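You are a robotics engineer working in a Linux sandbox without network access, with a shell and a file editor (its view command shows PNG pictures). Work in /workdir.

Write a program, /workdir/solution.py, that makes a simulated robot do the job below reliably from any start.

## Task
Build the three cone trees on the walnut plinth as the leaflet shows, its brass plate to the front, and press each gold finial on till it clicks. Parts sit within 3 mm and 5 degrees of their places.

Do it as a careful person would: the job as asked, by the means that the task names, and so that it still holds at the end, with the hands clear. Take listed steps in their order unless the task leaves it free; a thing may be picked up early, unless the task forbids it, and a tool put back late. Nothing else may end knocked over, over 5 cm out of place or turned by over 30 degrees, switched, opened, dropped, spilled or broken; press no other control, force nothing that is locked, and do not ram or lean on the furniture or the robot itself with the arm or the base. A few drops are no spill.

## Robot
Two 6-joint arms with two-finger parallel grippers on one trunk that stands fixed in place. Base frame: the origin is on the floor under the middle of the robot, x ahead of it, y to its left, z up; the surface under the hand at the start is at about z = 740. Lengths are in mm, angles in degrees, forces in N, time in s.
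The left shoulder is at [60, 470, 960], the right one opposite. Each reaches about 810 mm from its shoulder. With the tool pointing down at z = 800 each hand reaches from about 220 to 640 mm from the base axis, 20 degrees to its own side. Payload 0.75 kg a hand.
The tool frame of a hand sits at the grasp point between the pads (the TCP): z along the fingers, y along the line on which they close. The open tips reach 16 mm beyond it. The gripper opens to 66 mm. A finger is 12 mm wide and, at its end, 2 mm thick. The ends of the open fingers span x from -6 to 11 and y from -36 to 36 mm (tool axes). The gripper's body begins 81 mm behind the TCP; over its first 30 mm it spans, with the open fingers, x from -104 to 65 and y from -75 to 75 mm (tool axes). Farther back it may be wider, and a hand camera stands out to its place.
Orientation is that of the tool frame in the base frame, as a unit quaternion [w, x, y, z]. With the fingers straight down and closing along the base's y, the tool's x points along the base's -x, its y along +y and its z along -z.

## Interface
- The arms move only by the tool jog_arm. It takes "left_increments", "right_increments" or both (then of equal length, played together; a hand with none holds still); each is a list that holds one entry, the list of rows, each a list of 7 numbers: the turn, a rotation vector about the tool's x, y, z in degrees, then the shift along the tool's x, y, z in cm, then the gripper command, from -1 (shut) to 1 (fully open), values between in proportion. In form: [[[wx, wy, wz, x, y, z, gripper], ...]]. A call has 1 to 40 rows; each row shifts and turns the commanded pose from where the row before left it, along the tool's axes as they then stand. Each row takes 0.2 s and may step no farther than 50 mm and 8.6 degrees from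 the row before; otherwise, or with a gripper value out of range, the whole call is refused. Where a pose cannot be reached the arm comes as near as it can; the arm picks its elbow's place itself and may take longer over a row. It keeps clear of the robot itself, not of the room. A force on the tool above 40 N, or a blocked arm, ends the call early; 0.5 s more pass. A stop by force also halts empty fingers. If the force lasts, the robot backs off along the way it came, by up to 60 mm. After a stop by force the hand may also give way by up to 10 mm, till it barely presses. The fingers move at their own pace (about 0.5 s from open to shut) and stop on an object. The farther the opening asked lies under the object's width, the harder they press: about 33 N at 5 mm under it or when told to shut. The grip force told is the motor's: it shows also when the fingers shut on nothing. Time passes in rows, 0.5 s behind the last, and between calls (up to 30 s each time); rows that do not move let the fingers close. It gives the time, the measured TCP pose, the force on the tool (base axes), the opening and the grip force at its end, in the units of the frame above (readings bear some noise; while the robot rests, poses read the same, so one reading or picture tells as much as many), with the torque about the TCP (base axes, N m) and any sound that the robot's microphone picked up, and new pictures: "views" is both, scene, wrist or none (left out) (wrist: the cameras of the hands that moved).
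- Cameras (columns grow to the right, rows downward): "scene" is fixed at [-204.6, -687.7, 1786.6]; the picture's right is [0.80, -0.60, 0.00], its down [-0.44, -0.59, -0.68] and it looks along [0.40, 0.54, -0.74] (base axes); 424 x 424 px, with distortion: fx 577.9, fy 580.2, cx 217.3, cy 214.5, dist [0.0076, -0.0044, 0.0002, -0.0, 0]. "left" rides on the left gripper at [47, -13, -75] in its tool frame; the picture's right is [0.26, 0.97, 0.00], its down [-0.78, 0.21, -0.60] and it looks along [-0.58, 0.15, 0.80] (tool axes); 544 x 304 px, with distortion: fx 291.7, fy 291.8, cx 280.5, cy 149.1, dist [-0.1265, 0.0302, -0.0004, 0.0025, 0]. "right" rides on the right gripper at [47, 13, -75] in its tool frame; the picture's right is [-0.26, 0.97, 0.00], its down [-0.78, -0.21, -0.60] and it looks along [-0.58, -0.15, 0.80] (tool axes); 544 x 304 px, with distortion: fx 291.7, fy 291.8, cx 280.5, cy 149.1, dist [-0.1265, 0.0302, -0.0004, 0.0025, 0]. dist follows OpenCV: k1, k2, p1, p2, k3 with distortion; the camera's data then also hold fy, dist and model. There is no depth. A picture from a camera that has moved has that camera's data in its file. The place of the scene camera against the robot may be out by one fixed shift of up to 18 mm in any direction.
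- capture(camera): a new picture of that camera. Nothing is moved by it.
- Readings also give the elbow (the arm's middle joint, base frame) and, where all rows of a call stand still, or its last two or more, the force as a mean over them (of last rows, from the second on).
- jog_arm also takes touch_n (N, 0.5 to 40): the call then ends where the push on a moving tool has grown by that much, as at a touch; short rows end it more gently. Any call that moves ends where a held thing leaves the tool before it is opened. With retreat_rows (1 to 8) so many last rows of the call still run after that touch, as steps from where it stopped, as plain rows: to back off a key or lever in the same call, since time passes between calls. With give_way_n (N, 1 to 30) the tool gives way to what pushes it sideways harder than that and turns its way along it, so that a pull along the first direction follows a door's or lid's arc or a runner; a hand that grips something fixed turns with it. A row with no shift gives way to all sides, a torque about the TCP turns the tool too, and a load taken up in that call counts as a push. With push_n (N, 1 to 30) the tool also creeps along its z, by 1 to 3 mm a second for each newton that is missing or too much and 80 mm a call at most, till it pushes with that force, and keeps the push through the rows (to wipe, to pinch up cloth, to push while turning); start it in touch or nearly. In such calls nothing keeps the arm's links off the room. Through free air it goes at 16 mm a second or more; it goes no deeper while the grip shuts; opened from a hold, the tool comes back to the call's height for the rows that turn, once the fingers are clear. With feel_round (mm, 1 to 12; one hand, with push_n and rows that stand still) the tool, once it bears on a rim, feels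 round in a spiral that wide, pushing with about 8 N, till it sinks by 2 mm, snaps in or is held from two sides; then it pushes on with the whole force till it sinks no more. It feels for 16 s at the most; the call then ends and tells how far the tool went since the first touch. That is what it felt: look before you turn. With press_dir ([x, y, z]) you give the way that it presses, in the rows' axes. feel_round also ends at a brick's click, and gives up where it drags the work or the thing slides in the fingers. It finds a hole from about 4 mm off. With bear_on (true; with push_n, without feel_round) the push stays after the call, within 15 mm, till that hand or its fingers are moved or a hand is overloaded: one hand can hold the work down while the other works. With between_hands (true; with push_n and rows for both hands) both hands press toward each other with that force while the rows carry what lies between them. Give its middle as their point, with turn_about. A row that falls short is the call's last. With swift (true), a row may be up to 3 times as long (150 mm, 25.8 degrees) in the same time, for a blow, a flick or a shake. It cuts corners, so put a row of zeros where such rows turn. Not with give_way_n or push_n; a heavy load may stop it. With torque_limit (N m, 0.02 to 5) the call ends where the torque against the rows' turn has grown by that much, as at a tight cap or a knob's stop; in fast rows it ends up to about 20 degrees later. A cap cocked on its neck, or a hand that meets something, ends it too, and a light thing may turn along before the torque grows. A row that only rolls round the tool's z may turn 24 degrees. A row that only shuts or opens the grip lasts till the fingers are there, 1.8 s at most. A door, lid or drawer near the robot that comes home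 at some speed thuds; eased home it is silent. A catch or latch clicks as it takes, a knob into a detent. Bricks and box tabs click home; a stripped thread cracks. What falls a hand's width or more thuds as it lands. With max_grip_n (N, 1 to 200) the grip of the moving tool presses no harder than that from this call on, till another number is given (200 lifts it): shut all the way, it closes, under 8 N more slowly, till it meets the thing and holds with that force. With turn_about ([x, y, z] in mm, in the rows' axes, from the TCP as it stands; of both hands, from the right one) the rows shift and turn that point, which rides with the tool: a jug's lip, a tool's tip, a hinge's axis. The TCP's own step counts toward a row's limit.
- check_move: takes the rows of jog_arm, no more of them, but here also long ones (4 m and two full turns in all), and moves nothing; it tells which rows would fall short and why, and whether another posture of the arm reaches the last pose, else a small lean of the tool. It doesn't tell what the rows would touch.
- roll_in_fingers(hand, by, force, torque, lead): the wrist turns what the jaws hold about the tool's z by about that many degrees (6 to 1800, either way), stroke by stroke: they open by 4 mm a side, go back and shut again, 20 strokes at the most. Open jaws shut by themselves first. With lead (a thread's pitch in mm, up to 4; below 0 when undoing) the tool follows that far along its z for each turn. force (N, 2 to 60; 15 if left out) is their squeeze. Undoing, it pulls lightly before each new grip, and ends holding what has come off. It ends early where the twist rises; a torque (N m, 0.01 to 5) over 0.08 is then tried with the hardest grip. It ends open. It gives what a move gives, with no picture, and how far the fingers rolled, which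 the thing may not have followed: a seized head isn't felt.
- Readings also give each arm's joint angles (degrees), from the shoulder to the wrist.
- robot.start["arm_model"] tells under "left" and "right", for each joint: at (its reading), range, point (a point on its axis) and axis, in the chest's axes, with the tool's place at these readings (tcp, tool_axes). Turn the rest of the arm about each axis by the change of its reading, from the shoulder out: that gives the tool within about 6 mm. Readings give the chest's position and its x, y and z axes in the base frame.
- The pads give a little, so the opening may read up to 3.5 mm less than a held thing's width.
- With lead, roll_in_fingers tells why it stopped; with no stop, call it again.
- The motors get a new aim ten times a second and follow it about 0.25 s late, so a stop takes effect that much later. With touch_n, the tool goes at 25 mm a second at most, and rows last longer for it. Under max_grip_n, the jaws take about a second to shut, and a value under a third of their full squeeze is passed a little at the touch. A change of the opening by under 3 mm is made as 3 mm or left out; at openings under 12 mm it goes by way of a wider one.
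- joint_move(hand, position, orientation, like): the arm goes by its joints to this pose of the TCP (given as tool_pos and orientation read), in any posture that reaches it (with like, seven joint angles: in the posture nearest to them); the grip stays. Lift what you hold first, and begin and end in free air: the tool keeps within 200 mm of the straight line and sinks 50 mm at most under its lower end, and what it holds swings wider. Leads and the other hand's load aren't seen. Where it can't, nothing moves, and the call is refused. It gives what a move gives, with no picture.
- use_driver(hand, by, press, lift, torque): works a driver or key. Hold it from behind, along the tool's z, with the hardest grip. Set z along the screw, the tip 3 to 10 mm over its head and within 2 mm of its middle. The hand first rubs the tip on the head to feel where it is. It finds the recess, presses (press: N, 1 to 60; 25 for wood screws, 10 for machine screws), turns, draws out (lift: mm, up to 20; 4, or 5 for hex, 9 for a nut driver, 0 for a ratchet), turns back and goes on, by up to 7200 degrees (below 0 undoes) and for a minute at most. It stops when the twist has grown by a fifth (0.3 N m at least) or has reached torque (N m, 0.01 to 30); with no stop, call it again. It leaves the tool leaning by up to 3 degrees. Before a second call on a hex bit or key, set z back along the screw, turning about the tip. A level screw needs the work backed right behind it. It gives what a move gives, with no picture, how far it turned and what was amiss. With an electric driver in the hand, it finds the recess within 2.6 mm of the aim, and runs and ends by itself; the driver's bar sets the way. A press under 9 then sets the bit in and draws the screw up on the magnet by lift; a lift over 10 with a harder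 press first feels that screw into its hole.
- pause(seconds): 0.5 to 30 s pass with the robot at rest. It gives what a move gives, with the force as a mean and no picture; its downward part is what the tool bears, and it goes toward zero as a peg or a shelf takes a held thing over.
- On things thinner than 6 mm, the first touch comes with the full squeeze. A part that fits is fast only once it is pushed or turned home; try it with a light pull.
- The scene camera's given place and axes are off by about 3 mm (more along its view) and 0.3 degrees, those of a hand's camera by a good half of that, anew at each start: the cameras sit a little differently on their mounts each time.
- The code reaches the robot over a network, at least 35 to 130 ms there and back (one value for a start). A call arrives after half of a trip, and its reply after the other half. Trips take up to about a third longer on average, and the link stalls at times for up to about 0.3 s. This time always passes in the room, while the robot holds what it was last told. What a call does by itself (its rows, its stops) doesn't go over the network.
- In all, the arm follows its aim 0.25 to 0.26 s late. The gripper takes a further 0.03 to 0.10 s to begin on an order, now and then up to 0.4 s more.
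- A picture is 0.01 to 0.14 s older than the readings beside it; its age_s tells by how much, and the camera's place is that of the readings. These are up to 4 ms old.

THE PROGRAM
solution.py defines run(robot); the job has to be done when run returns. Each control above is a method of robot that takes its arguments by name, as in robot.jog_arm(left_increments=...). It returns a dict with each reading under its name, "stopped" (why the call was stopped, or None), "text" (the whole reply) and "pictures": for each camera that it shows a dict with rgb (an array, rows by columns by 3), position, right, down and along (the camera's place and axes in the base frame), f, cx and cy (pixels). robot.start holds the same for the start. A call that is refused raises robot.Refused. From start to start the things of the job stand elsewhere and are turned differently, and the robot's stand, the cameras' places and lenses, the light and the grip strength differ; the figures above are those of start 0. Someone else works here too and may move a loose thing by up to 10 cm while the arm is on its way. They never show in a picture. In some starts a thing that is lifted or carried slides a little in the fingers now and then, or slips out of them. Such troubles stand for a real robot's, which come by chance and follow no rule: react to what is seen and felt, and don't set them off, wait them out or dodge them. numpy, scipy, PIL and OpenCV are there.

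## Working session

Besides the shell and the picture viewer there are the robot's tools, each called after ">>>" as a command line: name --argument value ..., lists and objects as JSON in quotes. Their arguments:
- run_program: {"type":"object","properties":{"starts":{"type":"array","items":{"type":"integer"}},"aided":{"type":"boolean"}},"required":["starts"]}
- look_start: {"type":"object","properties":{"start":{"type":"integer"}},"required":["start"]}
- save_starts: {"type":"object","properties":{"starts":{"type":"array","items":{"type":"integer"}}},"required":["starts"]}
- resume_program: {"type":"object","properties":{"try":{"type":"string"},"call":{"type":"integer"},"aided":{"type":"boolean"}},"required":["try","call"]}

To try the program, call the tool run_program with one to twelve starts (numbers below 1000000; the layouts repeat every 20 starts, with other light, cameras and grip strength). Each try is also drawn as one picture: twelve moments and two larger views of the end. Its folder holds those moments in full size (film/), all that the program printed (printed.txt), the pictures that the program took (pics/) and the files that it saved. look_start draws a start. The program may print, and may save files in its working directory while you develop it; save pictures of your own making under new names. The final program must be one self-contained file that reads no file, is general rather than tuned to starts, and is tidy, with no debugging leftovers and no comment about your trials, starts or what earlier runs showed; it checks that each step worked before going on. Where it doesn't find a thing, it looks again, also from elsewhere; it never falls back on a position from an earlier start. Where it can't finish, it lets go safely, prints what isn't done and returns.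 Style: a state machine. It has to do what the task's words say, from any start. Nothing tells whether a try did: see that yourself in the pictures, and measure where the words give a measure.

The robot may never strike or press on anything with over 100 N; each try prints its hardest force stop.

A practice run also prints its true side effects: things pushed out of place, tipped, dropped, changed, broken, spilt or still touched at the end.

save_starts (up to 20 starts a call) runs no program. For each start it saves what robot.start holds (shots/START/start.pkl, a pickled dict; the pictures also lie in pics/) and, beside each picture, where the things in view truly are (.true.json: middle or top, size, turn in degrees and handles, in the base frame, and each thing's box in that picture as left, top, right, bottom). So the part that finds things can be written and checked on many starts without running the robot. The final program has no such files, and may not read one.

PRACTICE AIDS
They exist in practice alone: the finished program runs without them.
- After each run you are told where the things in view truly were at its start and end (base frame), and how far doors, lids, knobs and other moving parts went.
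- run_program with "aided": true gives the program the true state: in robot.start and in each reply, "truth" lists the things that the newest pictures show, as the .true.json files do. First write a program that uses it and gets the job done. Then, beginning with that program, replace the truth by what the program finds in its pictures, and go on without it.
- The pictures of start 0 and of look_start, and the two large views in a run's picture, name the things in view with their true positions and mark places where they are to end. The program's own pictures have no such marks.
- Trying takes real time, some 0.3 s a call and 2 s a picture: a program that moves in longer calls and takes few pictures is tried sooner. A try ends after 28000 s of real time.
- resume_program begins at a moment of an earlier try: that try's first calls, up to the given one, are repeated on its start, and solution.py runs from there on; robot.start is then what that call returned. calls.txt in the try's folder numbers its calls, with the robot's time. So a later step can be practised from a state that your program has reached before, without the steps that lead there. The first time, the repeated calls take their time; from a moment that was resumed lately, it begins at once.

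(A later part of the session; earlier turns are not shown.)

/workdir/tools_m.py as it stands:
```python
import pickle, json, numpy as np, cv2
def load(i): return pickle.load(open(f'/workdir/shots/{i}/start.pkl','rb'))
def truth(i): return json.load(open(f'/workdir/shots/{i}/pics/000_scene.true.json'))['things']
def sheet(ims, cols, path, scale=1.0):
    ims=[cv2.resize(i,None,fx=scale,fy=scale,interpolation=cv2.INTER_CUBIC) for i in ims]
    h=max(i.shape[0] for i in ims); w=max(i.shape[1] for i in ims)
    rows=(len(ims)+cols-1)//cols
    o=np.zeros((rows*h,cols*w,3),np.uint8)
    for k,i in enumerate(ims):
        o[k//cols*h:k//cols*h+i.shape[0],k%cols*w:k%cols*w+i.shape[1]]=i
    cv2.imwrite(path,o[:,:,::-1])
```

```bash
cd /workdir && cat src/35_shape.py src/37_parts.py src/40_fit.py
```

```text
# ----------------------------------------------------------------------------- turned shapes

FAR = 30.0


class Shape:
    """A part turned about its z axis. The profile (radius, height) runs anticlockwise.

    Its smooth corners show only as outlines, its ragged ones give no edge to go by."""

    GRID = 0.25

    def __init__(self, profile, smooth=(), ragged=()):
        self.profile = np.array(profile, float)
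        self.smooth, self.ragged = set(smooth), set(ragged)
        self.radius, self.height = self.profile.max(0)
        step = np.roll(self.profile, -1, 0) - self.profile
        self.normals = unit(np.column_stack([step[:, 1], -step[:, 0]]))
        cells = np.ceil(np.array([self.radius, self.height]) / self.GRID).astype(int) + 5
        mask = np.zeros(cells[::-1], np.uint8)
        cv2.fillPoly(mask, [np.round(self.profile / self.GRID + [0, 2]).astype(np.int32)], 1)
        self.filled = cv2.erode(mask, np.ones((3, 3), np.uint8)) > 0
        self.outline = self.profile[1:-1]
        solid = np.vstack([[0, 0], self.outline, [0, self.height]])
        mask = np.ones((2 * int(self.height + 2 * FAR), 2 * int(self.radius + FAR)), np.uint8)
        cv2.fillPoly(mask, [np.round(2 * (solid + [0, FAR])).astype(np.int32)], 0)
        self.gaps = cv2.distanceTransform(mask, cv2.DIST_L2, 5) / 2

    def distance(self, radius, height):
        """How far points lie outside the shape with its bore filled in, up to FAR."""
        rows, cols = self.gaps.shape
        return self.gaps[np.clip(2 * (height + FAR) + 0.5, 0, rows - 1).astype(int),
                         np.minimum(2 * radius + 0.5, cols - 1).astype(int)]

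    def surface(self, spacing=9.0):
        """Points spread over the outside."""
        points = []
        for (r, z), (r2, z2) in zip(self.outline, np.vstack([self.outline[1:], [0, self.height]])):
            for t in np.arange(0, 1, spacing / max(np.hypot(r2 - r, z2 - z), spacing)):
                radius = r + t * (r2 - r)
                around = heading(np.linspace(0, 360, int(7 * radius / spacing) + 3, endpoint=False))
                points.append(radius * around + (z + t * (z2 - z)) * UP)
        return np.vstack(points + [self.height * UP])

    def unhidden(self, points, eye):
        """Which points of its surface the shape itself leaves in sight."""
        steps = np.arange(0.7, min(2.5 * self.radius + 15, 90), 0.9)
        walk = points[:, None] + unit(eye - points)[:, None] * steps[:, None]
        rows, cols = self.filled.shape
        r = np.minimum(np.hypot(walk[..., 0], walk[..., 1]) / self.GRID + 0.5, cols - 1).astype(int)
        z = np.clip(walk[..., 2] / self.GRID + 2.5, 0, rows - 1).astype(int)
        return ~self.filled[z, r].any(1)

    def edges(self, eye, spacing):
        """Points, tangents and curve numbers of the rims and outlines seen from the eye."""
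        reach, bearing = np.hypot(eye[0], eye[1]) + 1e-9, np.degrees(np.arctan2(eye[1], eye[0]))
        points, tangents, curves = [], [], []
        count = len(self.profile)
        for i, (r, z) in enumerate(self.profile):
            r2, z2 = self.profile[(i + 1) % count]
            if r > 0 and i not in self.ragged:
                n = int(np.clip(2 * np.pi * r / spacing, 16, 64))
                around = heading(bearing + (np.arange(n) + 0.5) * 360 / n)
                if i in self.smooth:
                    facing = self.normals[[i - 1, i]] @ [around @ eye - r, np.full(n, eye[2] - z)]
                    around = around[facing[0] * facing[1] < 0]
                points.append(r * around + z * UP)
                tangents.append(np.cross(UP, around))
                curves.append(np.full(len(around), i))
            nr, nz = self.normals[i]
            cosine = (r - nz * (eye[2] - z) / nr) / reach if nr > 0.05 else 2.0
            if abs(cosine) < 1 and not self.ragged & {i, i + 1}:
                n = int(np.clip(np.hypot(r2 - r, z2 - z) / spacing, 1, 40))
                t = ((np.arange(n) + 0.5) / n)[:, None]
                for k, sign in enumerate((1, -1)):
                    out = heading(bearing + sign * np.degrees(np.arccos(cosine)))
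                    a, b = r * out + z * UP, r2 * out + z2 * UP
                    points.append(a + t * (b - a))
                    tangents.append(np.tile(unit(b - a), (n, 1)))
                    curves.append(np.full(n, (k + 1) * count + i))
        points, tangents, curves = map(np.concatenate, (points, tangents, curves))
        keep = self.unhidden(points, eye)
        return points[keep], tangents[keep], curves[keep]


# ----------------------------------------------------------------------------- the parts

TENON_LENGTH = 11.2


def rod_shape(length):
    shoulder = length - TENON_LENGTH
    return Shape([(0, 0), (3.7, 0), (4.95, 1.3), (4.95, shoulder - 0.9), (4.05, shoulder), (2.95, shoulder),
                  (2.95, length - 1.2), (1.7, length), (0, length)], smooth=(1, 2, 4, 6))


def disc_shape(radius):
    return Shape([(5.5, 0), (radius, 0), (radius, 3.2), (radius - 6.5, 3.2), (radius - 6.5, 8), (11, 8), (11, 20),
                  (5.5, 20)])


def cone_shape(radius, height):
    return Shape([(radius - 2.2, 0), (radius - 0.2, 0), (8.5, height), (6.5, height)])


SPOOL = Shape([(5.5, 0.8), (17.1, 0), (17.1, 3.1), (15.3, 4.8), (15.3, 29.4), (17.1, 31.1), (17.1, 34.2), (5.5, 33.4)])
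COLLAR = Shape([(21.2, 3.9), (22, 3.9), (25.3, 7), (22, 17), (17.95, 19.7)], ragged=(2, 3))
FINIAL = Shape([(3.2, 0), (7.6, 0), (9.9, 3), (11.25, 6.5), (11.5, 10.5), (11.3, 14.5), (9.6, 18.3), (5, 23.1), (0, 30.6)],
               smooth=range(1, 8))
HOLE = Shape([(0, 0), (5.4, 0), (0, 0.01)])
TENON = Shape([(0, 0), (2.95, 0), (2.95, 10), (1.7, TENON_LENGTH), (0, TENON_LENGTH)], smooth=(2,))
ROD_TOP = rod_shape(60)
BALL = 11.0
BALL_SHAPE = Shape([(11.3 * np.sin(a), BALL - BALL * np.cos(a)) for a in np.linspace(0, np.pi, 9)], smooth=range(9))


@dataclasses.dataclass(eq=False)
class Kind:
    """What a part looks like, how it is held and how high above the plinth its foot belongs."""

    name: str
    role: str
    shape: Shape
    rings: tuple
    seat: float
    grip: float
    depth: float
    width: float
    opening: float
    force: float
    taper: float = 0.0

    def lying(self, spot, azimuth):
        """The pose of such a part on its side, with its middle over a spot on the floor."""
        axis = unit(heading(azimuth) - self.taper * UP)
        foot = spot - self.shape.height / 2 * axis * [1, 1, 0]
        return Pose(foot + self.shape.radius / np.hypot(1, self.taper) * UP, axis)


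def rod(name, length):
    return Kind(name, "rod", rod_shape(length), (), -22.0, max(44, length - 132), 7, 9.9, 32, 200)


def disc(name, radius):
    return Kind(name, "disc", disc_shape(radius), ((radius, 3), (11, 20), (5.3, 20)), 34.0, 19.5, 9, 22, 42, 200)


def cone(name, radius, height):
    rings = ((radius, 3), (8.5, height), (6.5, height))
    return Kind(name, "cone", cone_shape(radius, height), rings, 37.2, height - 22, 8, 32.5, 52, 12, 0.235)


def collar(cone_height):
    return Kind("collar", "collar", COLLAR, ((19, 20), (25, 3)), cone_height - 24.0, 12, 9, 51, 66, 12)


def finial(cone_height):
    return Kind("finial", "finial", FINIAL, ((11.8, 11),), cone_height + 39.0, 12, 10, 22.5, 44, 200)


SPOOL_KIND = Kind("spool", "spool", SPOOL, ((17, 34), (5.3, 34)), 0.0, 32, 8, 34, 54, 200)
# The leaflet: its steps in order, each with the trees from the robot's right to its left.
LEAFLET = [
    [rod("short rod", 151.5), rod("long rod", 191.5), rod("medium rod", 171.5)],
    [SPOOL_KIND] * 3,
    [disc("small disc", 29), disc("large disc", 39), disc("medium disc", 34)],
    [cone("brocade cone", 27.5, 80), cone("paisley cone", 37.5, 120), cone("striped cone", 32.5, 100)],
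    [collar(80), collar(120), collar(100)],
    [finial(80), finial(120), finial(100)],
]


class Part:
    def __init__(self, kind, pose):
        self.kind, self.pose = kind, pose

    def stands(self):
        return self.pose.axis[2] > 0.7

    def middle(self):
        return self.pose.at(self.kind.shape.height / 2)

    def top(self):
        return self.pose.at(self.kind.shape.height)

    def surface(self):
        return self.kind.shape.surface() @ frame_of(self.pose.axis).T + self.pose.foot

    def bounds(self):
        ends = np.array([self.pose.foot, self.top()])
        girth = self.kind.shape.radius * np.sqrt(np.maximum(1 - self.pose.axis ** 2, 0))
        return ends.min(0) - girth, ends.max(0) + girth

    def distance(self, points):
        offsets = points - self.pose.foot
        height = offsets @ self.pose.axis
        radius = np.sqrt(np.maximum((offsets ** 2).sum(-1) - height ** 2, 0))
        return self.kind.shape.distance(radius, height)


class Block:
    """A box that the hands keep away from."""

    def __init__(self, middle, size, rot=np.eye(3)):
        self.middle, self.half, self.rot = np.array(middle, float), np.array(size) / 2, rot

    def bounds(self):
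        reach = np.abs(self.rot) @ self.half
        return self.middle - reach, self.middle + reach

    def beyond(self, points):
        """How far points lie outside each pair of faces."""
        return np.abs((points - self.middle) @ self.rot) - self.half

    def distance(self, points):
        return np.linalg.norm(np.maximum(self.beyond(points), 0), axis=-1)


# ----------------------------------------------------------------------------- fitting edges

class Pose:
    """Where a turned part is: the middle of its foot, and its axis."""

    def __init__(self, foot, axis=UP):
        self.foot = np.array(foot, float)
        self.axis = unit(np.array(axis, float))

    def at(self, height):
        return self.foot + height * self.axis

    def moved(self, rot, pos):
        return Pose(rot @ self.foot + pos, rot @ self.axis)

    def within(self, rot, pos):
        return Pose((self.foot - pos) @ rot, self.axis @ rot)

    def stepped(self, step, pivot):
        """Shifted by step[:3] and turned by step[3:] (degrees) about the point at that height."""
        axis = turn(step[3:]) @ self.axis
        return Pose(self.at(pivot) + step[:3] - pivot * axis, axis)


class Trace:
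    """The picture's edges across the curves of a model."""

    def __init__(self, view, points, tangents, pivot, axis, window):
        uv = view.project(points)
        along = unit(view.project(points + 0.05 * tangents) - uv)
        across = along[:, ::-1] * [1, -1]
        shift = np.stack([((view.project(points + 0.05 * e) - uv) * across).sum(1) for e in np.eye(3)], 1) / 0.05
        self.jacobian = np.hstack([shift, np.radians(np.cross(points - pivot, shift))])
        self.swelling = (unit(np.cross(axis, np.cross(points - pivot, axis))) * shift).sum(1, keepdims=True)
        self.offsets = np.arange(-np.ceil(window), np.ceil(window) + 0.1, 0.5)
        reach = np.arange(-np.ceil(window) - 1, np.ceil(window) + 1.1, 0.5)
        line = uv[:, None] + reach[:, None] * across[:, None]
        before, on, after = (sample(view.light, line + k * along[:, None]) for k in (-1.0, 0.0, 1.0))
        mean = (before + on + after) / 3
        slope = np.linalg.norm(mean[:, 2:] - mean[:, :-2], axis=-1)
        aslant = np.linalg.norm(after - before, axis=-1)[:, 1:-1] / 2
        contrast = np.maximum(slope - 1.3 * aslant, 0)[:, 1:-1] / sample(view.level, line[:, 2:-2])
        self.strength = contrast ** 2 / (contrast ** 2 + 0.15 ** 2)
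        low, mid, high = slope[:, :-2], slope[:, 1:-1], slope[:, 2:]
        self.peaks = np.where((mid >= low) & (mid > high), self.strength, 0.0)
        self.peak_at = self.offsets + np.clip(0.25 * (high - low) / np.maximum(2 * mid - low - high, 1e-6), -0.3, 0.3)

    def scores(self, steps):
        """Summed edge strength for each trial step of the model."""
        index = np.rint((steps @ self.jacobian.T - self.offsets[0]) * 2).astype(int)
        padded = np.pad(self.strength, ((0, 0), (1, 1)))
        return padded[np.arange(len(padded)), np.clip(index + 1, 0, padded.shape[1] - 1)].sum(1)

    def pulls(self, step, sigma):
        """For each point the likeliest edge's offset, and its weight."""
        likely = self.peaks * np.exp(-0.5 * ((self.peak_at - (self.jacobian @ step[:6])[:, None]) / sigma) ** 2)
        rows, best = np.arange(len(likely)), likely.argmax(1)
        return self.peak_at[rows, best], likely[rows, best]


def visible_edges(view, shape, pose, spacing_px=2.5):
    """The shape's edge points and tangents in the room that the view should show."""
    frame = frame_of(pose.axis)
    distance = np.linalg.norm(pose.at(shape.height / 2) - view.eye)
    points, tangents, curves = shape.edges((view.eye - pose.foot) @ frame, spacing_px * distance / view.focal[0])
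    points, tangents = points @ frame.T + pose.foot, tangents @ frame.T
    keep = view.sees(points)
    return points[keep], tangents[keep], curves[keep]


def traces_of(shape, pose, views, pivot, spread):
    """A trace for each view that shows the shape, as wide as the spread calls for."""
    traces = []
    for view in views:
        middle = pose.at(shape.height / 2)
        scale = view.focal[0] / np.linalg.norm(middle - view.eye)
        if view.inside(view.project(middle), -scale * max(shape.radius, shape.height / 2)):
            points, tangents, _ = visible_edges(view, shape, pose)
            play = spread[:3].max() + np.radians(spread[3:].max()) * max(shape.radius, shape.height - pivot, pivot)
            if len(points) >= 8:
                traces.append(Trace(view, points, tangents, pose.at(pivot), pose.axis, min(3 + 2.5 * play * scale, 80)))
    return traces


def fit_pose(shape, guess, views, spread, pivot=0.0):
    """Lays a shape on the pictures' edges. Gives its pose and the share of its edges found.

    spread is how far the guess may be off: three shifts, and three turns about the point at
    the pivot's height. Edges may all show a little outside or inside the shape."""
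    spread = np.array(spread, float) + 1e-3
    traces = traces_of(shape, guess, views, pivot, spread)
    count = sum(len(trace.jacobian) for trace in traces)
    if count < 20:
        return guess, 0.0
    noise = np.random.default_rng(0).normal(size=(1200, 6)) * spread
    best = np.zeros((1, 6))
    for width in (1.2, 0.4, 0.15, 0.06):
        steps = np.vstack([best, np.resize(best, noise.shape) + width * noise])
        scores = sum(trace.scores(steps) for trace in traces) / count - 0.006 * ((steps / spread) ** 2).sum(1)
        best = steps[np.argsort(-scores)[:12]]
    total, firmness = best[0], np.append(spread, 0.15) ** -2
    for sigmas in ((2.0, 1.4, 1.0), (1.0, 0.8, 0.8)):
        traces = traces_of(shape, guess.stepped(total, pivot), views, pivot, np.zeros(6))
        if not traces:
            return guess, 0.0
        jacobian, step = np.vstack([np.hstack([trace.jacobian, trace.swelling]) for trace in traces]), np.zeros(7)
        for sigma in sigmas:
            offsets, weights = np.hstack([trace.pulls(step, sigma) for trace in traces])
            weighed = jacobian.T * weights
            step = np.linalg.solve(weighed @ jacobian + np.diag(firmness), weighed @ offsets - firmness * [*total, 0])
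        total = total + step[:6]
    return guess.stepped(total, pivot), float(weights.mean())
```

```bash
cd /workdir && cat src/46_find.py src/30_view.py; cat dev/wrap.py
```

```text
# ----------------------------------------------------------------------------- finding parts

class Plan:
    """Top-down maps of a patch of the table, put together from several pictures."""

    CELL = 2.0

    def __init__(self, views, low, high):
        self.views = views
        xs, ys = (np.arange(a, b, self.CELL) for a, b in zip(low, high))
        self.grid = np.stack(np.meshgrid(xs, ys, [0.0], indexing="ij"), -1)[:, :, 0]
        self.levels = {}

    def level(self, height):
        """Mean edge directions, as doubled angles, on a level plane."""
        if height not in self.levels:
            coarse, size = self.grid[::4, ::4] + height * UP, self.grid.shape[1::-1]
            edges, weights = 0.0, 0.0
            cells = np.stack(np.meshgrid(np.arange(size[0]), np.arange(size[1])), -1).astype(np.float32) / 4
            for view in self.views:
                near = np.clip(400 / np.linalg.norm(coarse - view.eye, axis=-1), 0, 1.3) ** 3
                seen = cv2.erode((view.sees(coarse) * near).astype(np.float32), np.ones((3, 3)))
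                weight = cv2.remap(seen, cells, None, cv2.INTER_LINEAR)[..., None]
                uv = cv2.remap(view.project(coarse).astype(np.float32), cells, None, cv2.INTER_LINEAR)
                light = cv2.remap(view.light, uv, None, cv2.INTER_LINEAR)
                dx, dy = (cv2.Sobel(light, -1, i, 1 - i, scale=0.125) for i in (0, 1))
                xx, yy, xy = ((a * b).sum(2) for a, b in ((dx, dx), (dy, dy), (dx, dy)))
                floor = (0.12 * cv2.remap(view.level, uv, None, cv2.INTER_LINEAR)) ** 2 + 1e-9
                edges = edges + weight * np.dstack([xx - yy, 2 * xy]) / (xx + yy + floor)[..., None]
                weights = weights + weight
            self.levels[height] = edges / (weights + 0.5)
        return self.levels[height]

    def match(self, corners, height):
        """How well a closed, level outline about each cell lies on edges."""
        reach = int(np.abs(corners).max() / self.CELL) + 4
        kernel, total = np.zeros((2 * reach + 1, 2 * reach + 1, 2)), 0.0
        for a, b in zip(corners, np.roll(corners, -1, 0)):
            length, twice = np.linalg.norm(b - a), 2 * np.arctan2(*(b - a)[1::-1])
            count = int(2 * length) + 1
            cells = np.rint((a + np.outer((np.arange(count) + 0.5) / count, b - a)) / self.CELL).astype(int) + reach
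            np.add.at(kernel, (cells[:, 0], cells[:, 1]), -length / count * np.array([np.cos(twice), np.sin(twice)]))
            total += length
        kernel, edges = cv2.GaussianBlur(kernel, (0, 0), 0.5) / total, self.level(height)
        return sum(cv2.filter2D(edges[..., k], -1, kernel[..., k], borderType=cv2.BORDER_CONSTANT) for k in (0, 1))

    def best_turn(self, corners, height, angles):
        """For each cell the best match of an outline turned by one of the angles, and that angle."""
        scores = np.array([self.match(corners @ about(2, angle).T, height) for angle in angles])
        return scores.max(0), np.asarray(angles)[scores.argmax(0)]

    def peaks(self, scores, count, apart=10.0):
        size = 2 * int(apart / self.CELL) + 1
        tops = scores >= cv2.dilate(scores, np.ones((size, size)))
        order = np.argsort(-scores[tops])[:count]
        return [tuple(cell) for cell in np.argwhere(tops)[order]]


def rectangle(depth, width):
    return np.array([[-1, -1, 0], [1, -1, 0], [1, 1, 0], [-1, 1, 0]]) * [depth / 2, width / 2, 0]


TABLE_TOP = 738.0
BOARD_TOP = 746.0
STANDING = (2.0, 2.0, 0.3, 0.3, 0.3, 0.0)
TILTED = (2.5, 2.5, 2.0, 3.5, 3.5, 0.0)
LYING = (1.5, 1.5, 0.5, 1.0, 1.0, 6.0)
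TABLE_AREA = (180.0, -640.0), (780.0, 640.0)
LEAST_MATCH = {"spool": 0.42, "disc": 0.42, "cone": 0.4, "collar": 0.3, "finial": 0.3}
LEAST_SUPPORT = {"rod": 0.28, "spool": 0.38, "disc": 0.38, "cone": 0.4, "collar": 0.3, "finial": 0.38}


def nearest_views(views, point, count=6):
    return sorted((view for view in views if view.sees(point)), key=lambda view: np.linalg.norm(view.eye - point))[:count]


def gold(view, points, middle):
    """How golden (0 to 1) points look: gold has far less blue than what lies round the middle."""
    light = sample(view.light, view.project(np.vstack([middle + 26 * RING, points])))
    blue = light[:, 2] / (light.sum(1) + 0.003)
    return np.clip(1 - blue[len(RING):] / np.median(blue[:len(RING)]), 0, 1)


def finial_pose(standing, views):
    """A finial stands, unless its gold spike shows beside the ball."""
    ball = standing.at(BALL)
    axes = heading(np.arange(0, 360, 7.5))
    golden, counts = 0.0, 0.5
    for view in views:
        spikes = ball + 14.5 * axes
        clear = view.sees(spikes) & (np.linalg.norm(np.cross(spikes - ball, unit(ball - view.eye)), axis=1) > 12.8)
        golden, counts = golden + clear * gold(view, spikes, ball), counts + clear
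    if np.max(golden / counts) < 0.35:
        return standing
    axis = unit(np.maximum(golden / counts - 0.25, 0) ** 2 @ axes)
    return Pose(ball - BALL * axis, axis)


def resting_pose(kind, spot, views, board):
    """The way that a part rests with its top over a spot, and how well the pictures bear it out."""
    shape, spot = kind.shape, spot * [1, 1, 0]
    local = (spot - board.middle) @ board.rot
    beyond = np.abs(local[:2]) - board.half[:2]
    outward = board.rot[:, beyond.argmax()] * np.sign(local[beyond.argmax()])
    views = nearest_views(views, spot + (BOARD_TOP + shape.height / 2) * UP)
    if kind.role == "finial":
        standing = Pose(spot + (BOARD_TOP if beyond.max() < 0 else TABLE_TOP) * UP)
        standing, _ = fit_pose(BALL_SHAPE, standing, views, STANDING)
        if not views or np.mean([gold(view, standing.at(BALL) + 6 * RING, standing.at(BALL)) for view in views]) < 0.5:
            return standing, 0.0
        guess = finial_pose(standing, views)
        return fit_pose(shape, guess, views, STANDING if guess.axis[2] > 0.5 else LYING, BALL)
    fits = []
    if beyond.max() < 3:
        fits.append(fit_pose(shape, Pose(spot + BOARD_TOP * UP), views, STANDING))
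    if beyond.max() > shape.radius - 3:
        fits.append(fit_pose(shape, Pose(spot + TABLE_TOP * UP), views, STANDING))
    if 0 < beyond.max() < shape.radius + 12:
        axis = unit(UP + outward * 8 / (1.4 * shape.radius + 5))
        guess = Pose(spot + (BOARD_TOP - 2.5) * UP - shape.height * axis * [1, 1, 0], axis)
        fits.append(fit_pose(shape, guess, views, TILTED, shape.height))
    return max(fits, key=lambda fit: fit[1])


def find_upright(plan, kind, board, known, wanted):
    """Up to so many further parts of a kind that stand (finials may lie) clear of the known ones."""
    scores = np.mean([plan.match(radius * RING, BOARD_TOP + height) for radius, height in kind.rings], 0)
    found = []
    for cell in plan.peaks(scores, 14):
        spot = plan.grid[cell] + (BOARD_TOP + 10) * UP
        if len(found) == wanted or scores[cell] < LEAST_MATCH[kind.role]:
            break
        if any(thing.distance(spot) < min(kind.shape.radius - 6, 10) for thing in known + found):
            continue
        pose, support = resting_pose(kind, spot, plan.views, board)
        if support > LEAST_SUPPORT[kind.role]:
            found.append(Part(kind, pose))
    return found


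def find_board(plan):
    """The board under the parts, by the three edges that the robot's stand cannot hide."""
    scores, angles = plan.best_turn(rectangle(380, 900)[[0, 1, 2, 3, 2, 1]], BOARD_TOP, np.arange(-6, 6.1, 0.5))
    cell = plan.peaks(scores, 1)[0]
    return Block(plan.grid[cell] + (BOARD_TOP - 4) * UP, (380, 900, 8), about(2, angles[cell]))


def find_plinth(plan, last):
    """The plinth by the outline of its top, turned about as it was last seen."""
    was = np.degrees(np.arctan2(last.rot[1, 0], last.rot[0, 0]))
    scores, angles = plan.best_turn(rectangle(90, 320), PLINTH_TOP, was + np.arange(-30, 30.1, 0.75))
    cell = plan.peaks(scores, 1)[0]
    if scores[cell] < 0.3:
        raise Trouble("the plinth was not found")
    return plan.grid[cell] + PLINTH_TOP * UP + np.outer([-1, 0, 1], HOLE_PITCH * heading(angles[cell] + 90))


def find_rack(plan, plinth):
    """The rack in which the rods come."""
    scores, angles = plan.best_turn(rectangle(30, 200), BOARD_TOP + 25, np.arange(-20.0, 21))
    scores[plinth.distance(plan.grid + PLINTH_TOP * UP) < 15] = 0
    cell = plan.peaks(scores, 1)[0]
    if scores[cell] < 0.4:
        raise Trouble("the rack was not found")
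    return Block(plan.grid[cell] + (BOARD_TOP + 12.5) * UP, (32, 202, 25), about(2, angles[cell]))


def find_rods(plan, rack, kinds):
    """Those of the rods that stand in the rack."""
    fits = []
    for offset in (-70, 0, 70):
        guess = Pose(rack.middle + offset * rack.rot[:, 1] - 12.5 * UP)
        views = nearest_views(plan.views, guess.at(135), 8)
        fits.append([fit_pose(kind.shape, guess, views, (2, 2, 0.2, 0.7, 0.7, 0)) for kind in kinds])
    orders = itertools.permutations(range(3), len(kinds))
    order = max(orders, key=lambda slots: sum(fits[s][i][1] for i, s in enumerate(slots)))
    return [Part(kinds[i], fits[s][i][0]) for i, s in enumerate(order) if fits[s][i][1] > LEAST_SUPPORT["rod"]]


def find_leaflet(plan, rack):
    """The leaflet on its stand, which leans back behind the rack."""
    scores, angles = plan.best_turn(rectangle(0, 420), TABLE_TOP, np.arange(-25.0, 26))
    behind = plan.grid - rack.middle
    scores[(behind[..., 0] < 75) | (behind[..., 0] > 200) | (np.abs(behind[..., 1]) > 200)] = 0
    cell = plan.peaks(scores, 1)[0]
    rot = about(2, angles[cell]) @ about(1, 22)
    return Block(plan.grid[cell] + TABLE_TOP * UP + rot @ [48, 0, 160], (100, 520, 360), rot)


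# ----------------------------------------------------------------------------- pictures

GAMMA = 2.2


def sample(image, uv):
    """Bilinear look-up of an image at pixel positions of any shape."""
    flat = uv.reshape(-1, 2).astype(np.float32)
    count = len(flat)
    padded = np.zeros((count // 1024 + 1, 1024, 2), np.float32)
    padded.reshape(-1, 2)[:count] = flat
    out = cv2.remap(image, padded, None, cv2.INTER_LINEAR, borderMode=cv2.BORDER_REPLICATE)
    return out.reshape((-1,) + image.shape[2:])[:count].reshape(uv.shape[:-1] + image.shape[2:])


class View:
    """A picture with the place of its camera and of the grippers that may hide things in it."""

    def __init__(self, picture):
        self.rgb = np.ascontiguousarray(picture["rgb"])
        self.size = np.array(self.rgb.shape[1::-1], float)
        self.focal = np.array([picture["f"], picture.get("fy", picture["f"])], float)
        self.centre = np.array([picture["cx"], picture["cy"]], float)
        self.dist = np.array(picture.get("dist", np.zeros(5)), float)
        axes = np.column_stack([picture["right"], picture["down"], picture["along"]])
        self.rot = Rotation.from_matrix(axes).as_matrix()
        self.eye = np.array(picture["position"], float)
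        self.screens = []
        self.light = cv2.GaussianBlur((self.rgb.astype(np.float32) / 255) ** GAMMA, (0, 0), 0.6)
        self.grey = self.light.mean(2)
        self.level = cv2.GaussianBlur(self.grey, (0, 0), 2.5) + 0.012

    def pixels(self, local):
        """Pixels of points given in the camera's axes; far outside for points it cannot see."""
        z = np.maximum(local[..., 2], 1e-3)
        x, y = np.clip(local[..., 0] / z, -1.6, 1.6), np.clip(local[..., 1] / z, -1.6, 1.6)
        k1, k2, p1, p2, k3 = self.dist
        r = x * x + y * y
        gain = 1 + r * (k1 + r * (k2 + r * k3))
        u = x * gain + 2 * p1 * x * y + p2 * (r + 2 * x * x)
        v = y * gain + 2 * p2 * x * y + p1 * (r + 2 * y * y)
        uv = np.stack([u, v], -1) * self.focal + self.centre
        return np.where(local[..., 2:] > 5, uv, -1e4)

    def project(self, points):
        return self.pixels((points - self.eye) @ self.rot)

    def rays(self, uv):
        matrix = np.array([[self.focal[0], 0, self.centre[0]], [0, self.focal[1], self.centre[1]], [0, 0, 1]])
        xy = cv2.undistortPoints(np.asarray(uv, float).reshape(-1, 1, 2), matrix, self.dist)[:, 0]
        return unit(np.column_stack([xy, np.ones(len(xy))])) @ self.rot.T

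    def on_level(self, uv, height):
        """Where the pixels' rays meet a level plane."""
        rays = self.rays(uv)
        return self.eye + rays * ((height - self.eye[2]) / np.minimum(rays[:, 2], -1e-3))[:, None]

    def inside(self, uv, border=3.0):
        return ((uv >= border) & (uv <= self.size - 1 - border)).all(-1)

    def sees(self, points, border=3.0):
        """Which points lie in the picture with no gripper before them."""
        seen = self.inside(self.project(points), border)
        for rot, pos, solids in self.screens:
            eye, local = (self.eye - pos) @ rot, (points - pos) @ rot
            for solid in solids:
                seen &= ~solid.blocks(eye, local, 0.8)
        return seen


class HandView(View):
    """A picture of a hand's camera, placed by the arm's calibration."""

    def __init__(self, picture, kin, opening):
        super().__init__(picture)
        self.kin, self.q, self.opening = kin, kin.joints_of(self), opening
        self.place()

    def place(self):
        self.rot, self.eye = self.kin.camera(self.q)
        self.tool = self.kin.pose(self.q)
        self.screens = [(*self.tool, gripper_solids(round(self.opening), self.kin.side)[:2])]

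    def past(self, solid, rot=np.eye(3), pos=np.zeros(3)):
        """The same picture, with a body that hides what lies behind it."""
        view = copy.copy(self)
        view.screens = self.screens + [(rot, pos, [solid])]
        return view

    def from_tool(self):
        """The same picture, placed in the tool's axes."""
        view = copy.copy(self)
        view.rot, view.eye = self.kin.lens()
        view.screens = [(np.eye(3), np.zeros(3), solids) for _, _, solids in self.screens]
        return view


# ===== development wrapper (not part of the final program)
import pickle, time, traceback, sys
np.set_printoptions(precision=1, suppress=True, linewidth=170)
LOGF = None
def log(*a): print(*a, file=LOGF, flush=True)
class Recorder:
    def __init__(s, robot):
        s.robot, s.start, s.Refused, s.n, s.t = robot, robot.start, robot.Refused, 0, 0
        s.f = open('tape.pkl', 'wb'); pickle.dump(dict(robot.start), s.f); s.truth = []
    def __getattr__(s, name):
        def call(**k):
            r = getattr(s.robot, name)(**k); s.n += 1; s.t = r.get('t', s.t)
            pickle.dump((name, k, dict(r)), s.f); s.f.flush()
            if name == 'capture': s.truth = r.get('truth') or []
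            odd = [l for l in r['text'].split('\n') if l.startswith('heard') or 'reach' in l]
            if r.get('stopped') or odd: log('      !!', s.n, r.get('stopped'), odd)
            return r
        return call
DEV = {}
def wrap(owner, name, after=None, before=None):
    fn = getattr(owner, name) if not isinstance(owner, dict) else owner[name]
    def w(*a, **k):
        if before: before(*a, **k)
        r = fn(*a, **k)
        if after: after(r, *a, **k)
        return r
    w.__name__ = name
    if isinstance(owner, dict): owner[name] = w
    else: setattr(owner, name, w)
def tilt(p): return angle_between(p.axis, UP)
def near_truth(name, P):
    T = [t for t in DEV['rec'].truth if name.split()[-1] in t['name']]
    if not T: return ''
    t = min(T, key=lambda t: np.linalg.norm(np.array(t['centre']) - P)); return f"T{t['centre']} {t['tilt']}"
def instrument():
    rec = lambda: DEV['rec']
    for n in [n for n in ('calibrate survey choose approach grasp carry sight mate leave release recover finish press').split() if hasattr(Job, n)]:
        wrap(Job, n, before=lambda j, n=n: log(f'[{rec().n} t{rec().t:.0f} c{time.process_time():.0f}] {n}'))
    def chosen(r, j):
        m = j.move
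        if m: log('   ==', m.hand.name, ('press ' if m.tree in j.scene.unpressed else '') + m.part.kind.name, m.part.pose.foot, 'tilt %.0f' % tilt(m.part.pose), '->', m.tree, m.rest and (m.rest.foot, m.rest.axis), 'lean %.0f' % angle_between(-m.rot[:, 2], m.part.pose.axis), 'q', m.hand.kin.joints(m.rot, grip_pose(j.scene, m.part, m.rot)[0]))
    wrap(Job, 'choose', after=chosen, before=lambda j: open('state_%d.pkl' % rec().n, 'wb').write(freeze(j)))
    def stock(r, s, plan, held=None): log('   stock', len(s.loose), [(p.kind.name.split()[0][:5], *p.pose.foot.round().astype(int).tolist(), round(tilt(p.pose))) for p in s.loose], 'holes', s.holes.ravel())
    wrap(Scene, 'take_stock', after=stock)
    FITS = open('fits.pkl', 'wb')
    wrap(HandView, '__init__', after=lambda r, v, *a: setattr(v, 'n', rec().n))
    def record(who, r, shape, guess, views, spread, pivot):
        name = next((k.name for st in LEAFLET for k in st if k.shape is shape), None) or next(k for k, v in globals().items() if v is shape)
        vs = [(v.n, v.rot, v.eye, [(a, b, [x.corners.astype('f4') for x in c]) for a, b, c in v.screens], v.tool) for v in views]
        pickle.dump(dict(who=who, name=name, n=rec().n, guess=(guess.foot, guess.axis), spread=spread, pivot=pivot, views=vs, pose=(r[0].foot, r[0].axis), support=r[1], truth=rec().truth), FITS); FITS.flush()
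    def fitted(r, shape, guess, views, spread, pivot=0.0):
        who = sys._getframe(2).f_code.co_name
        if who == 'look' and spread is IN_HAND: record(who, r, shape, guess, views, spread, pivot)
        if who in ('resting_pose', 'find_rods', '<listcomp>', '<genexpr>', 'look', 'lying_pose', 'find_fallen'): return
        record(who, r, shape, guess, views, spread, pivot)
        log('   fit', who, 'd', r[0].at(pivot) - guess.at(pivot), 'foot', r[0].foot, 'tilt %.1f sup %.2f' % (tilt(r[0]), r[1]), near_truth(DEV['job'].move.part.kind.name, r[0].foot) if DEV['job'].move else '')
    wrap(globals(), 'fit_pose', after=fitted)
    def looked(r, h):
        p = h.load.pose; log('   held', rec().n, p.at(h.kind.grip), 'lean %.1f side %.1f sup %.2f' % (np.degrees(np.arctan2(-p.axis[0], -p.axis[2])), np.degrees(p.axis[1]), h.support), 'open', h.hand.opening, 'mid', h.pose().at(h.kind.shape.height / 2), near_truth(h.kind.name, h.pose().foot))
    wrap(Hold, 'look', after=looked)
    def held(r, h, hand, part): log('   grip', h.gripped.at(h.kind.grip), 'lean %.1f' % np.degrees(np.arctan2(-h.gripped.axis[0], -h.gripped.axis[2])), 'open', hand.opening, 'y off %.1f' % part.pose.within(*hand.pose()).at(h.kind.grip)[1])
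    wrap(Hold, '__init__', after=held)
    def moved(r, h, foot, **k): DEV.setdefault('mv', []).append((foot[2], h.pose().foot - foot))
    wrap(Hold, 'move', after=moved)
    def flush(tag):
        def f(r, h, *a, **k): log('     ', tag, rec().n, r if r is not None else '', ' '.join('%.0f:(%.1f %.1f %.1f)' % (z, *e) for z, e in DEV.pop('mv', [])))
        return f
    wrap(Hold, 'sink', after=flush('sink'))
    def pushed(r, hand, rot, pos, force, trim): log('      push', force, 'z %.1f' % hand.pose()[1][2], hand.pose()[1] - pos, np.array(hand.reply[hand.name + '_force']), hand.opening)
    wrap(Hand, 'push', after=pushed)
    def travelled(r, hand, corners, *a, **k):
        if DEV['job'].scene: log('      go', hand.name, len(corners), hand.q, 'miss', hand.pose()[1] - hand.kin.pose(corners[-1])[1])
    wrap(Hand, 'travel', after=travelled)
    wrap(Scene, 'book', after=lambda r, s, tree, part, views: log('   book', tree, part.kind.name, r))
    wrap(Trouble, '__init__', before=lambda s, *a: log('   TROUBLE', rec().n, *a))
    wrap(Job, '__init__', before=lambda j, r: DEV.update(job=j))
import io, base64, zlib
def freeze(job):
    class P(pickle.Pickler):
        def persistent_id(s, o):
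            if o is DEV['rec']: return ('robot',)
            if isinstance(o, Kind): return ('kind',) + next((i, k) for i, st in enumerate(LEAFLET) for k, x in enumerate(st) if x is o)
            if isinstance(o, type) and o.__name__ in ('Job Hand Kinematics Scene Block Part Pose Move').split(): return ('cls', o.__name__)
            if isinstance(o, dict) and 'text' in o or isinstance(o, View): return ('none',)
    f = io.BytesIO(); d = {k: v for k, v in job.__dict__.items() if k not in ('move', 'hold')}; P(f).dump(d); return f.getvalue()
def thaw(data):
    class U(pickle.Unpickler):
        def persistent_load(s, p):
            return {'robot': lambda: DEV['rec'], 'kind': lambda: LEAFLET[p[1]][p[2]], 'cls': lambda: globals()[p[1]], 'none': lambda: None}[p[0]]()
    return U(io.BytesIO(data)).load()
RESUME = None
def real_run(robot):
    job = Job(robot)
    if RESUME:
        job.__dict__.update(thaw(zlib.decompress(base64.b64decode(RESUME[1])))); robot.n = RESUME[0]
        for h in job.hands: h.read(robot.start) if h.name + '_opening' in robot.start else None; h.look()
        job.calibrate = job.choose
    job.run()
def run(robot):
    global LOGF
    LOGF = open('log.txt', 'w'); DEV['rec'] = Recorder(robot); instrument()
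    try: real_run(DEV['rec'])
    except Exception:
        log(traceback.format_exc()); print(traceback.format_exc()[-200:])
    s = DEV['job'].scene
    print('built', [len(t) for t in s.trees] if s else None, 'calls', DEV['rec'].n, 'cpu %.0f' % time.process_time(), 'MB', __import__('resource').getrusage(0).ru_maxrss // 1024)
```

```bash
cd /workdir && cat dev/rp.py | head -70; ls runs/023_start41 | head -40; cat dev/lib.py | head -50; cat dev/t10.py
```

```text
exec(open('/workdir/dev/lib.py').read())
import io
def thaw(path):
    class U(pickle.Unpickler):
        def persistent_load(s, p):
            return {'robot': lambda: None, 'kind': lambda: LEAFLET[p[1]][p[2]], 'cls': lambda: globals()[p[1]], 'none': lambda: None}[p[0]]()
    return U(open(path,'rb')).load()
def state(run,n=None):
    fs=sorted(glob.glob(f'/workdir/runs/{run}*/state_*.pkl'),key=lambda f:int(f.split('_')[-1][:-4]))
    fs=[f for f in fs if n is None or int(f.split('_')[-1][:-4])<=n] or fs[:1]
    return thaw(fs[-1])
def hview(T,S,n):
    name,a,r=T[n]; h=a['camera']; kin=S['hands'][h=='right'].kin
    return HandView(r['pictures'][h],kin,next(x[2][h+'_opening'] for x in T[n:0:-1] if h+'_opening' in x[2]))
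def kind_of(name): return next(k for st in LEAFLET for k in st if k.name.startswith(name))
def overlay(V,shape,pose,half=None,out=460,edges=True):
    pts=visible_edges(V,shape,pose,5)[0] if edges else []
    return crop(V,pose.at(shape.height/2),half or max(shape.radius,shape.height/2)*1.3,pts,out)
def save(ims,cols,path='/workdir/tmp/a.png'):
    h=max(i.shape[0] for i in ims); w=max(i.shape[1] for i in ims); rows=(len(ims)+cols-1)//cols
    S=np.zeros((rows*h,cols*w,3),'u1')
    for k,i in enumerate(ims): S[k//cols*h:k//cols*h+i.shape[0],k%cols*w:k%cols*w+i.shape[1]]=i
    cv2.imwrite(path,S[...,::-1])
_T={}
def tape_of(run):
    if run not in _T:
        if len(_T)>1: _T.pop(next(iter(_T)))
        _T[run]=tape(run)
    return _T[run]
def fits(run):
    f=open(glob.glob(f'/workdir/runs/{run}*/fits.pkl')[0],'rb'); out=[]
    try:
        while 1: out.append(dict(pickle.load(f),run=run))
    except EOFError: pass
    return out
def fviews(F):
    T=tape_of(F['run']); out=[]
    for n,rot,eye,screens,tool in F['views']:
        name,a,r=T[n]; V=View(r['pictures'][a['camera']]); V.rot,V.eye,V.tool=rot,eye,tool
        V.screens=[(a,b,[Solid(x) for x in c]) for a,b,c in screens]; out.append(V)
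    return out
def shape_of(name): return globals()[name] if name.isupper() else kind_of(name).shape
def samples(key):
    F=pickle.load(open(f'/workdir/tmp/s_{key}.pkl','rb'))
    for f in F:
        f['V']=[]
        for (n,rot,eye,screens,tool),pic in zip(f['views'],f['pics']):
            V=View(pic); V.rot,V.eye,V.tool=rot,eye,tool; V.screens=[(a,b,[Solid(x) for x in c]) for a,b,c in screens]; f['V'].append(V)
    return F
calls.txt
film
film.png
fits.pkl
log.txt
pics
printed.txt
solution.py
state_119.pkl
state_155.pkl
state_205.pkl
state_251.pkl
state_301.pkl
state_325.pkl
state_378.pkl
state_421.pkl
state_466.pkl
state_48.pkl
state_487.pkl
state_549.pkl
state_596.pkl
state_636.pkl
state_673.pkl
state_707.pkl
state_771.pkl
state_804.pkl
state_87.pkl
state_887.pkl
tape.pkl
import pickle,glob,sys,time
sys.path.insert(0,'/workdir'); sys.path.insert(0,'/workdir/dev')
for f in sorted(glob.glob('/workdir/src/*.py')): exec(compile(open(f).read(),f,'exec'))
from tools_m import sheet
np.set_printoptions(precision=2,suppress=True,linewidth=170)
STARTS=(21,23,27,28,29,33,35,38)
def survey(st): return pickle.load(open(f'/workdir/runs/017_start{st}/out.pkl','rb'))
def truths(L):
    T=[]
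    for h,r in L:
        for t in r['truth']:
            if not any(t['name']==u['name'] and np.linalg.norm(np.subtract(t['centre'],u['centre']))<5 for u in T): T.append(t)
    return T
def crop(V,P,half,pts,out=460,gain=True,cols=None):
    c=V.project(np.array(P,float)); s=V.focal[0]/((np.array(P)-V.eye)@V.rot)[2]; w=half*s; z=out/(2*w)
    M=np.array([[z,0,out/2-z*c[0]],[0,z,out/2-z*c[1]]]); im=cv2.warpAffine(V.rgb,M,(out,out),flags=cv2.INTER_CUBIC)
    if gain: im=np.clip((im/max(np.percentile(im,97),1))**.8*235,0,255).astype('u1')
    for k,p in enumerate(V.project(pts) if len(pts) else []):
        u=M@[*p,1]
        if abs(u).max()<5000: cv2.circle(im,(int(u[0]*8),int(u[1]*8)),8,(0,255,255) if cols is None else cols[k],-1,cv2.LINE_AA,3)
    return im
def nominal_mounts():
    from tools_m import load
    out={}
    for h in ('left','right'):
        Rs=[];ps=[]
        for i in range(20):
            s=load(i); w,x,y,z=s[h+'_orientation']; R=Rotation.from_quat([x,y,z,w]).as_matrix(); V=View(s['pictures'][h]); Rs.append(R.T@V.rot); ps.append(R.T@(V.eye-s[h+'_tool_pos']))
        out[h]=(Rotation.from_matrix(Rs).mean().as_matrix(),np.mean(ps,0))
    return out
import os
if not os.path.exists('/workdir/tmp/mounts.pkl'): pickle.dump(nominal_mounts(),open('/workdir/tmp/mounts.pkl','wb'))
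MOUNTS=pickle.load(open('/workdir/tmp/mounts.pkl','rb'))
def survey_views(st,cal=None):
    L=survey(st); K={h:Kinematics(1 if h=='right' else -1) for h in MOUNTS}
    for h in K:
        K[h].mount=MOUNTS[h]
        if cal is not None: K[h].cal=cal[h]
    return [HandView(r['pictures'][h],K[h],66) for h,r in L],K,truths(L)
def tape(run):
    f=open(glob.glob(f'/workdir/runs/{run}*/tape.pkl')[0],'rb'); out=[]
    try:
        while 1: out.append(pickle.load(f))
    except EOFError: pass
    return out
def told(r,h):
    w,x,y,z=r[h+'_orientation']; return Rotation.from_quat([x,y,z,w]).as_matrix(),np.array(r[h+'_tool_pos'],float)
def cmd_track(T,h):
    k=Kinematics(1 if h=='right' else -1); R,p=told(T[0],h); out=[]
    for n,(name,a,r) in enumerate(T[1:],1):
exec(open('/workdir/dev/lib.py').read())
CALS=pickle.load(open('/workdir/tmp/cals.pkl','rb')); OUT={}
for st in STARTS:
    V,K,T=survey_views(st,CALS[st]); t0=time.time(); M=Plan(V,*TABLE_AREA); S=Scene(CALS[st]['holes'],M)
    print(st,len(S.loose),'%.1fs'%(time.time()-t0),(S.board.middle-S.holes[1])[:2],'%.1f'%turn_of(S.board.rot)[2],[(p.kind.name,round(angle_between(p.pose.axis,UP)),round(np.degrees(np.arctan2(*p.pose.axis[1::-1])))) for p in S.loose if angle_between(p.pose.axis,UP)>1.5],[(t['name'],t['tilt'],t['yaw']) for t in T if t['tilt']])
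    OUT[st]=(S.holes,[(b.middle,2*b.half,b.rot) for b in [S.board]+S.fixtures],[(p.kind.name,p.pose.foot,p.pose.axis) for p in S.loose])
pickle.dump(OUT,open('/workdir/tmp/scenes.pkl','wb'))
```

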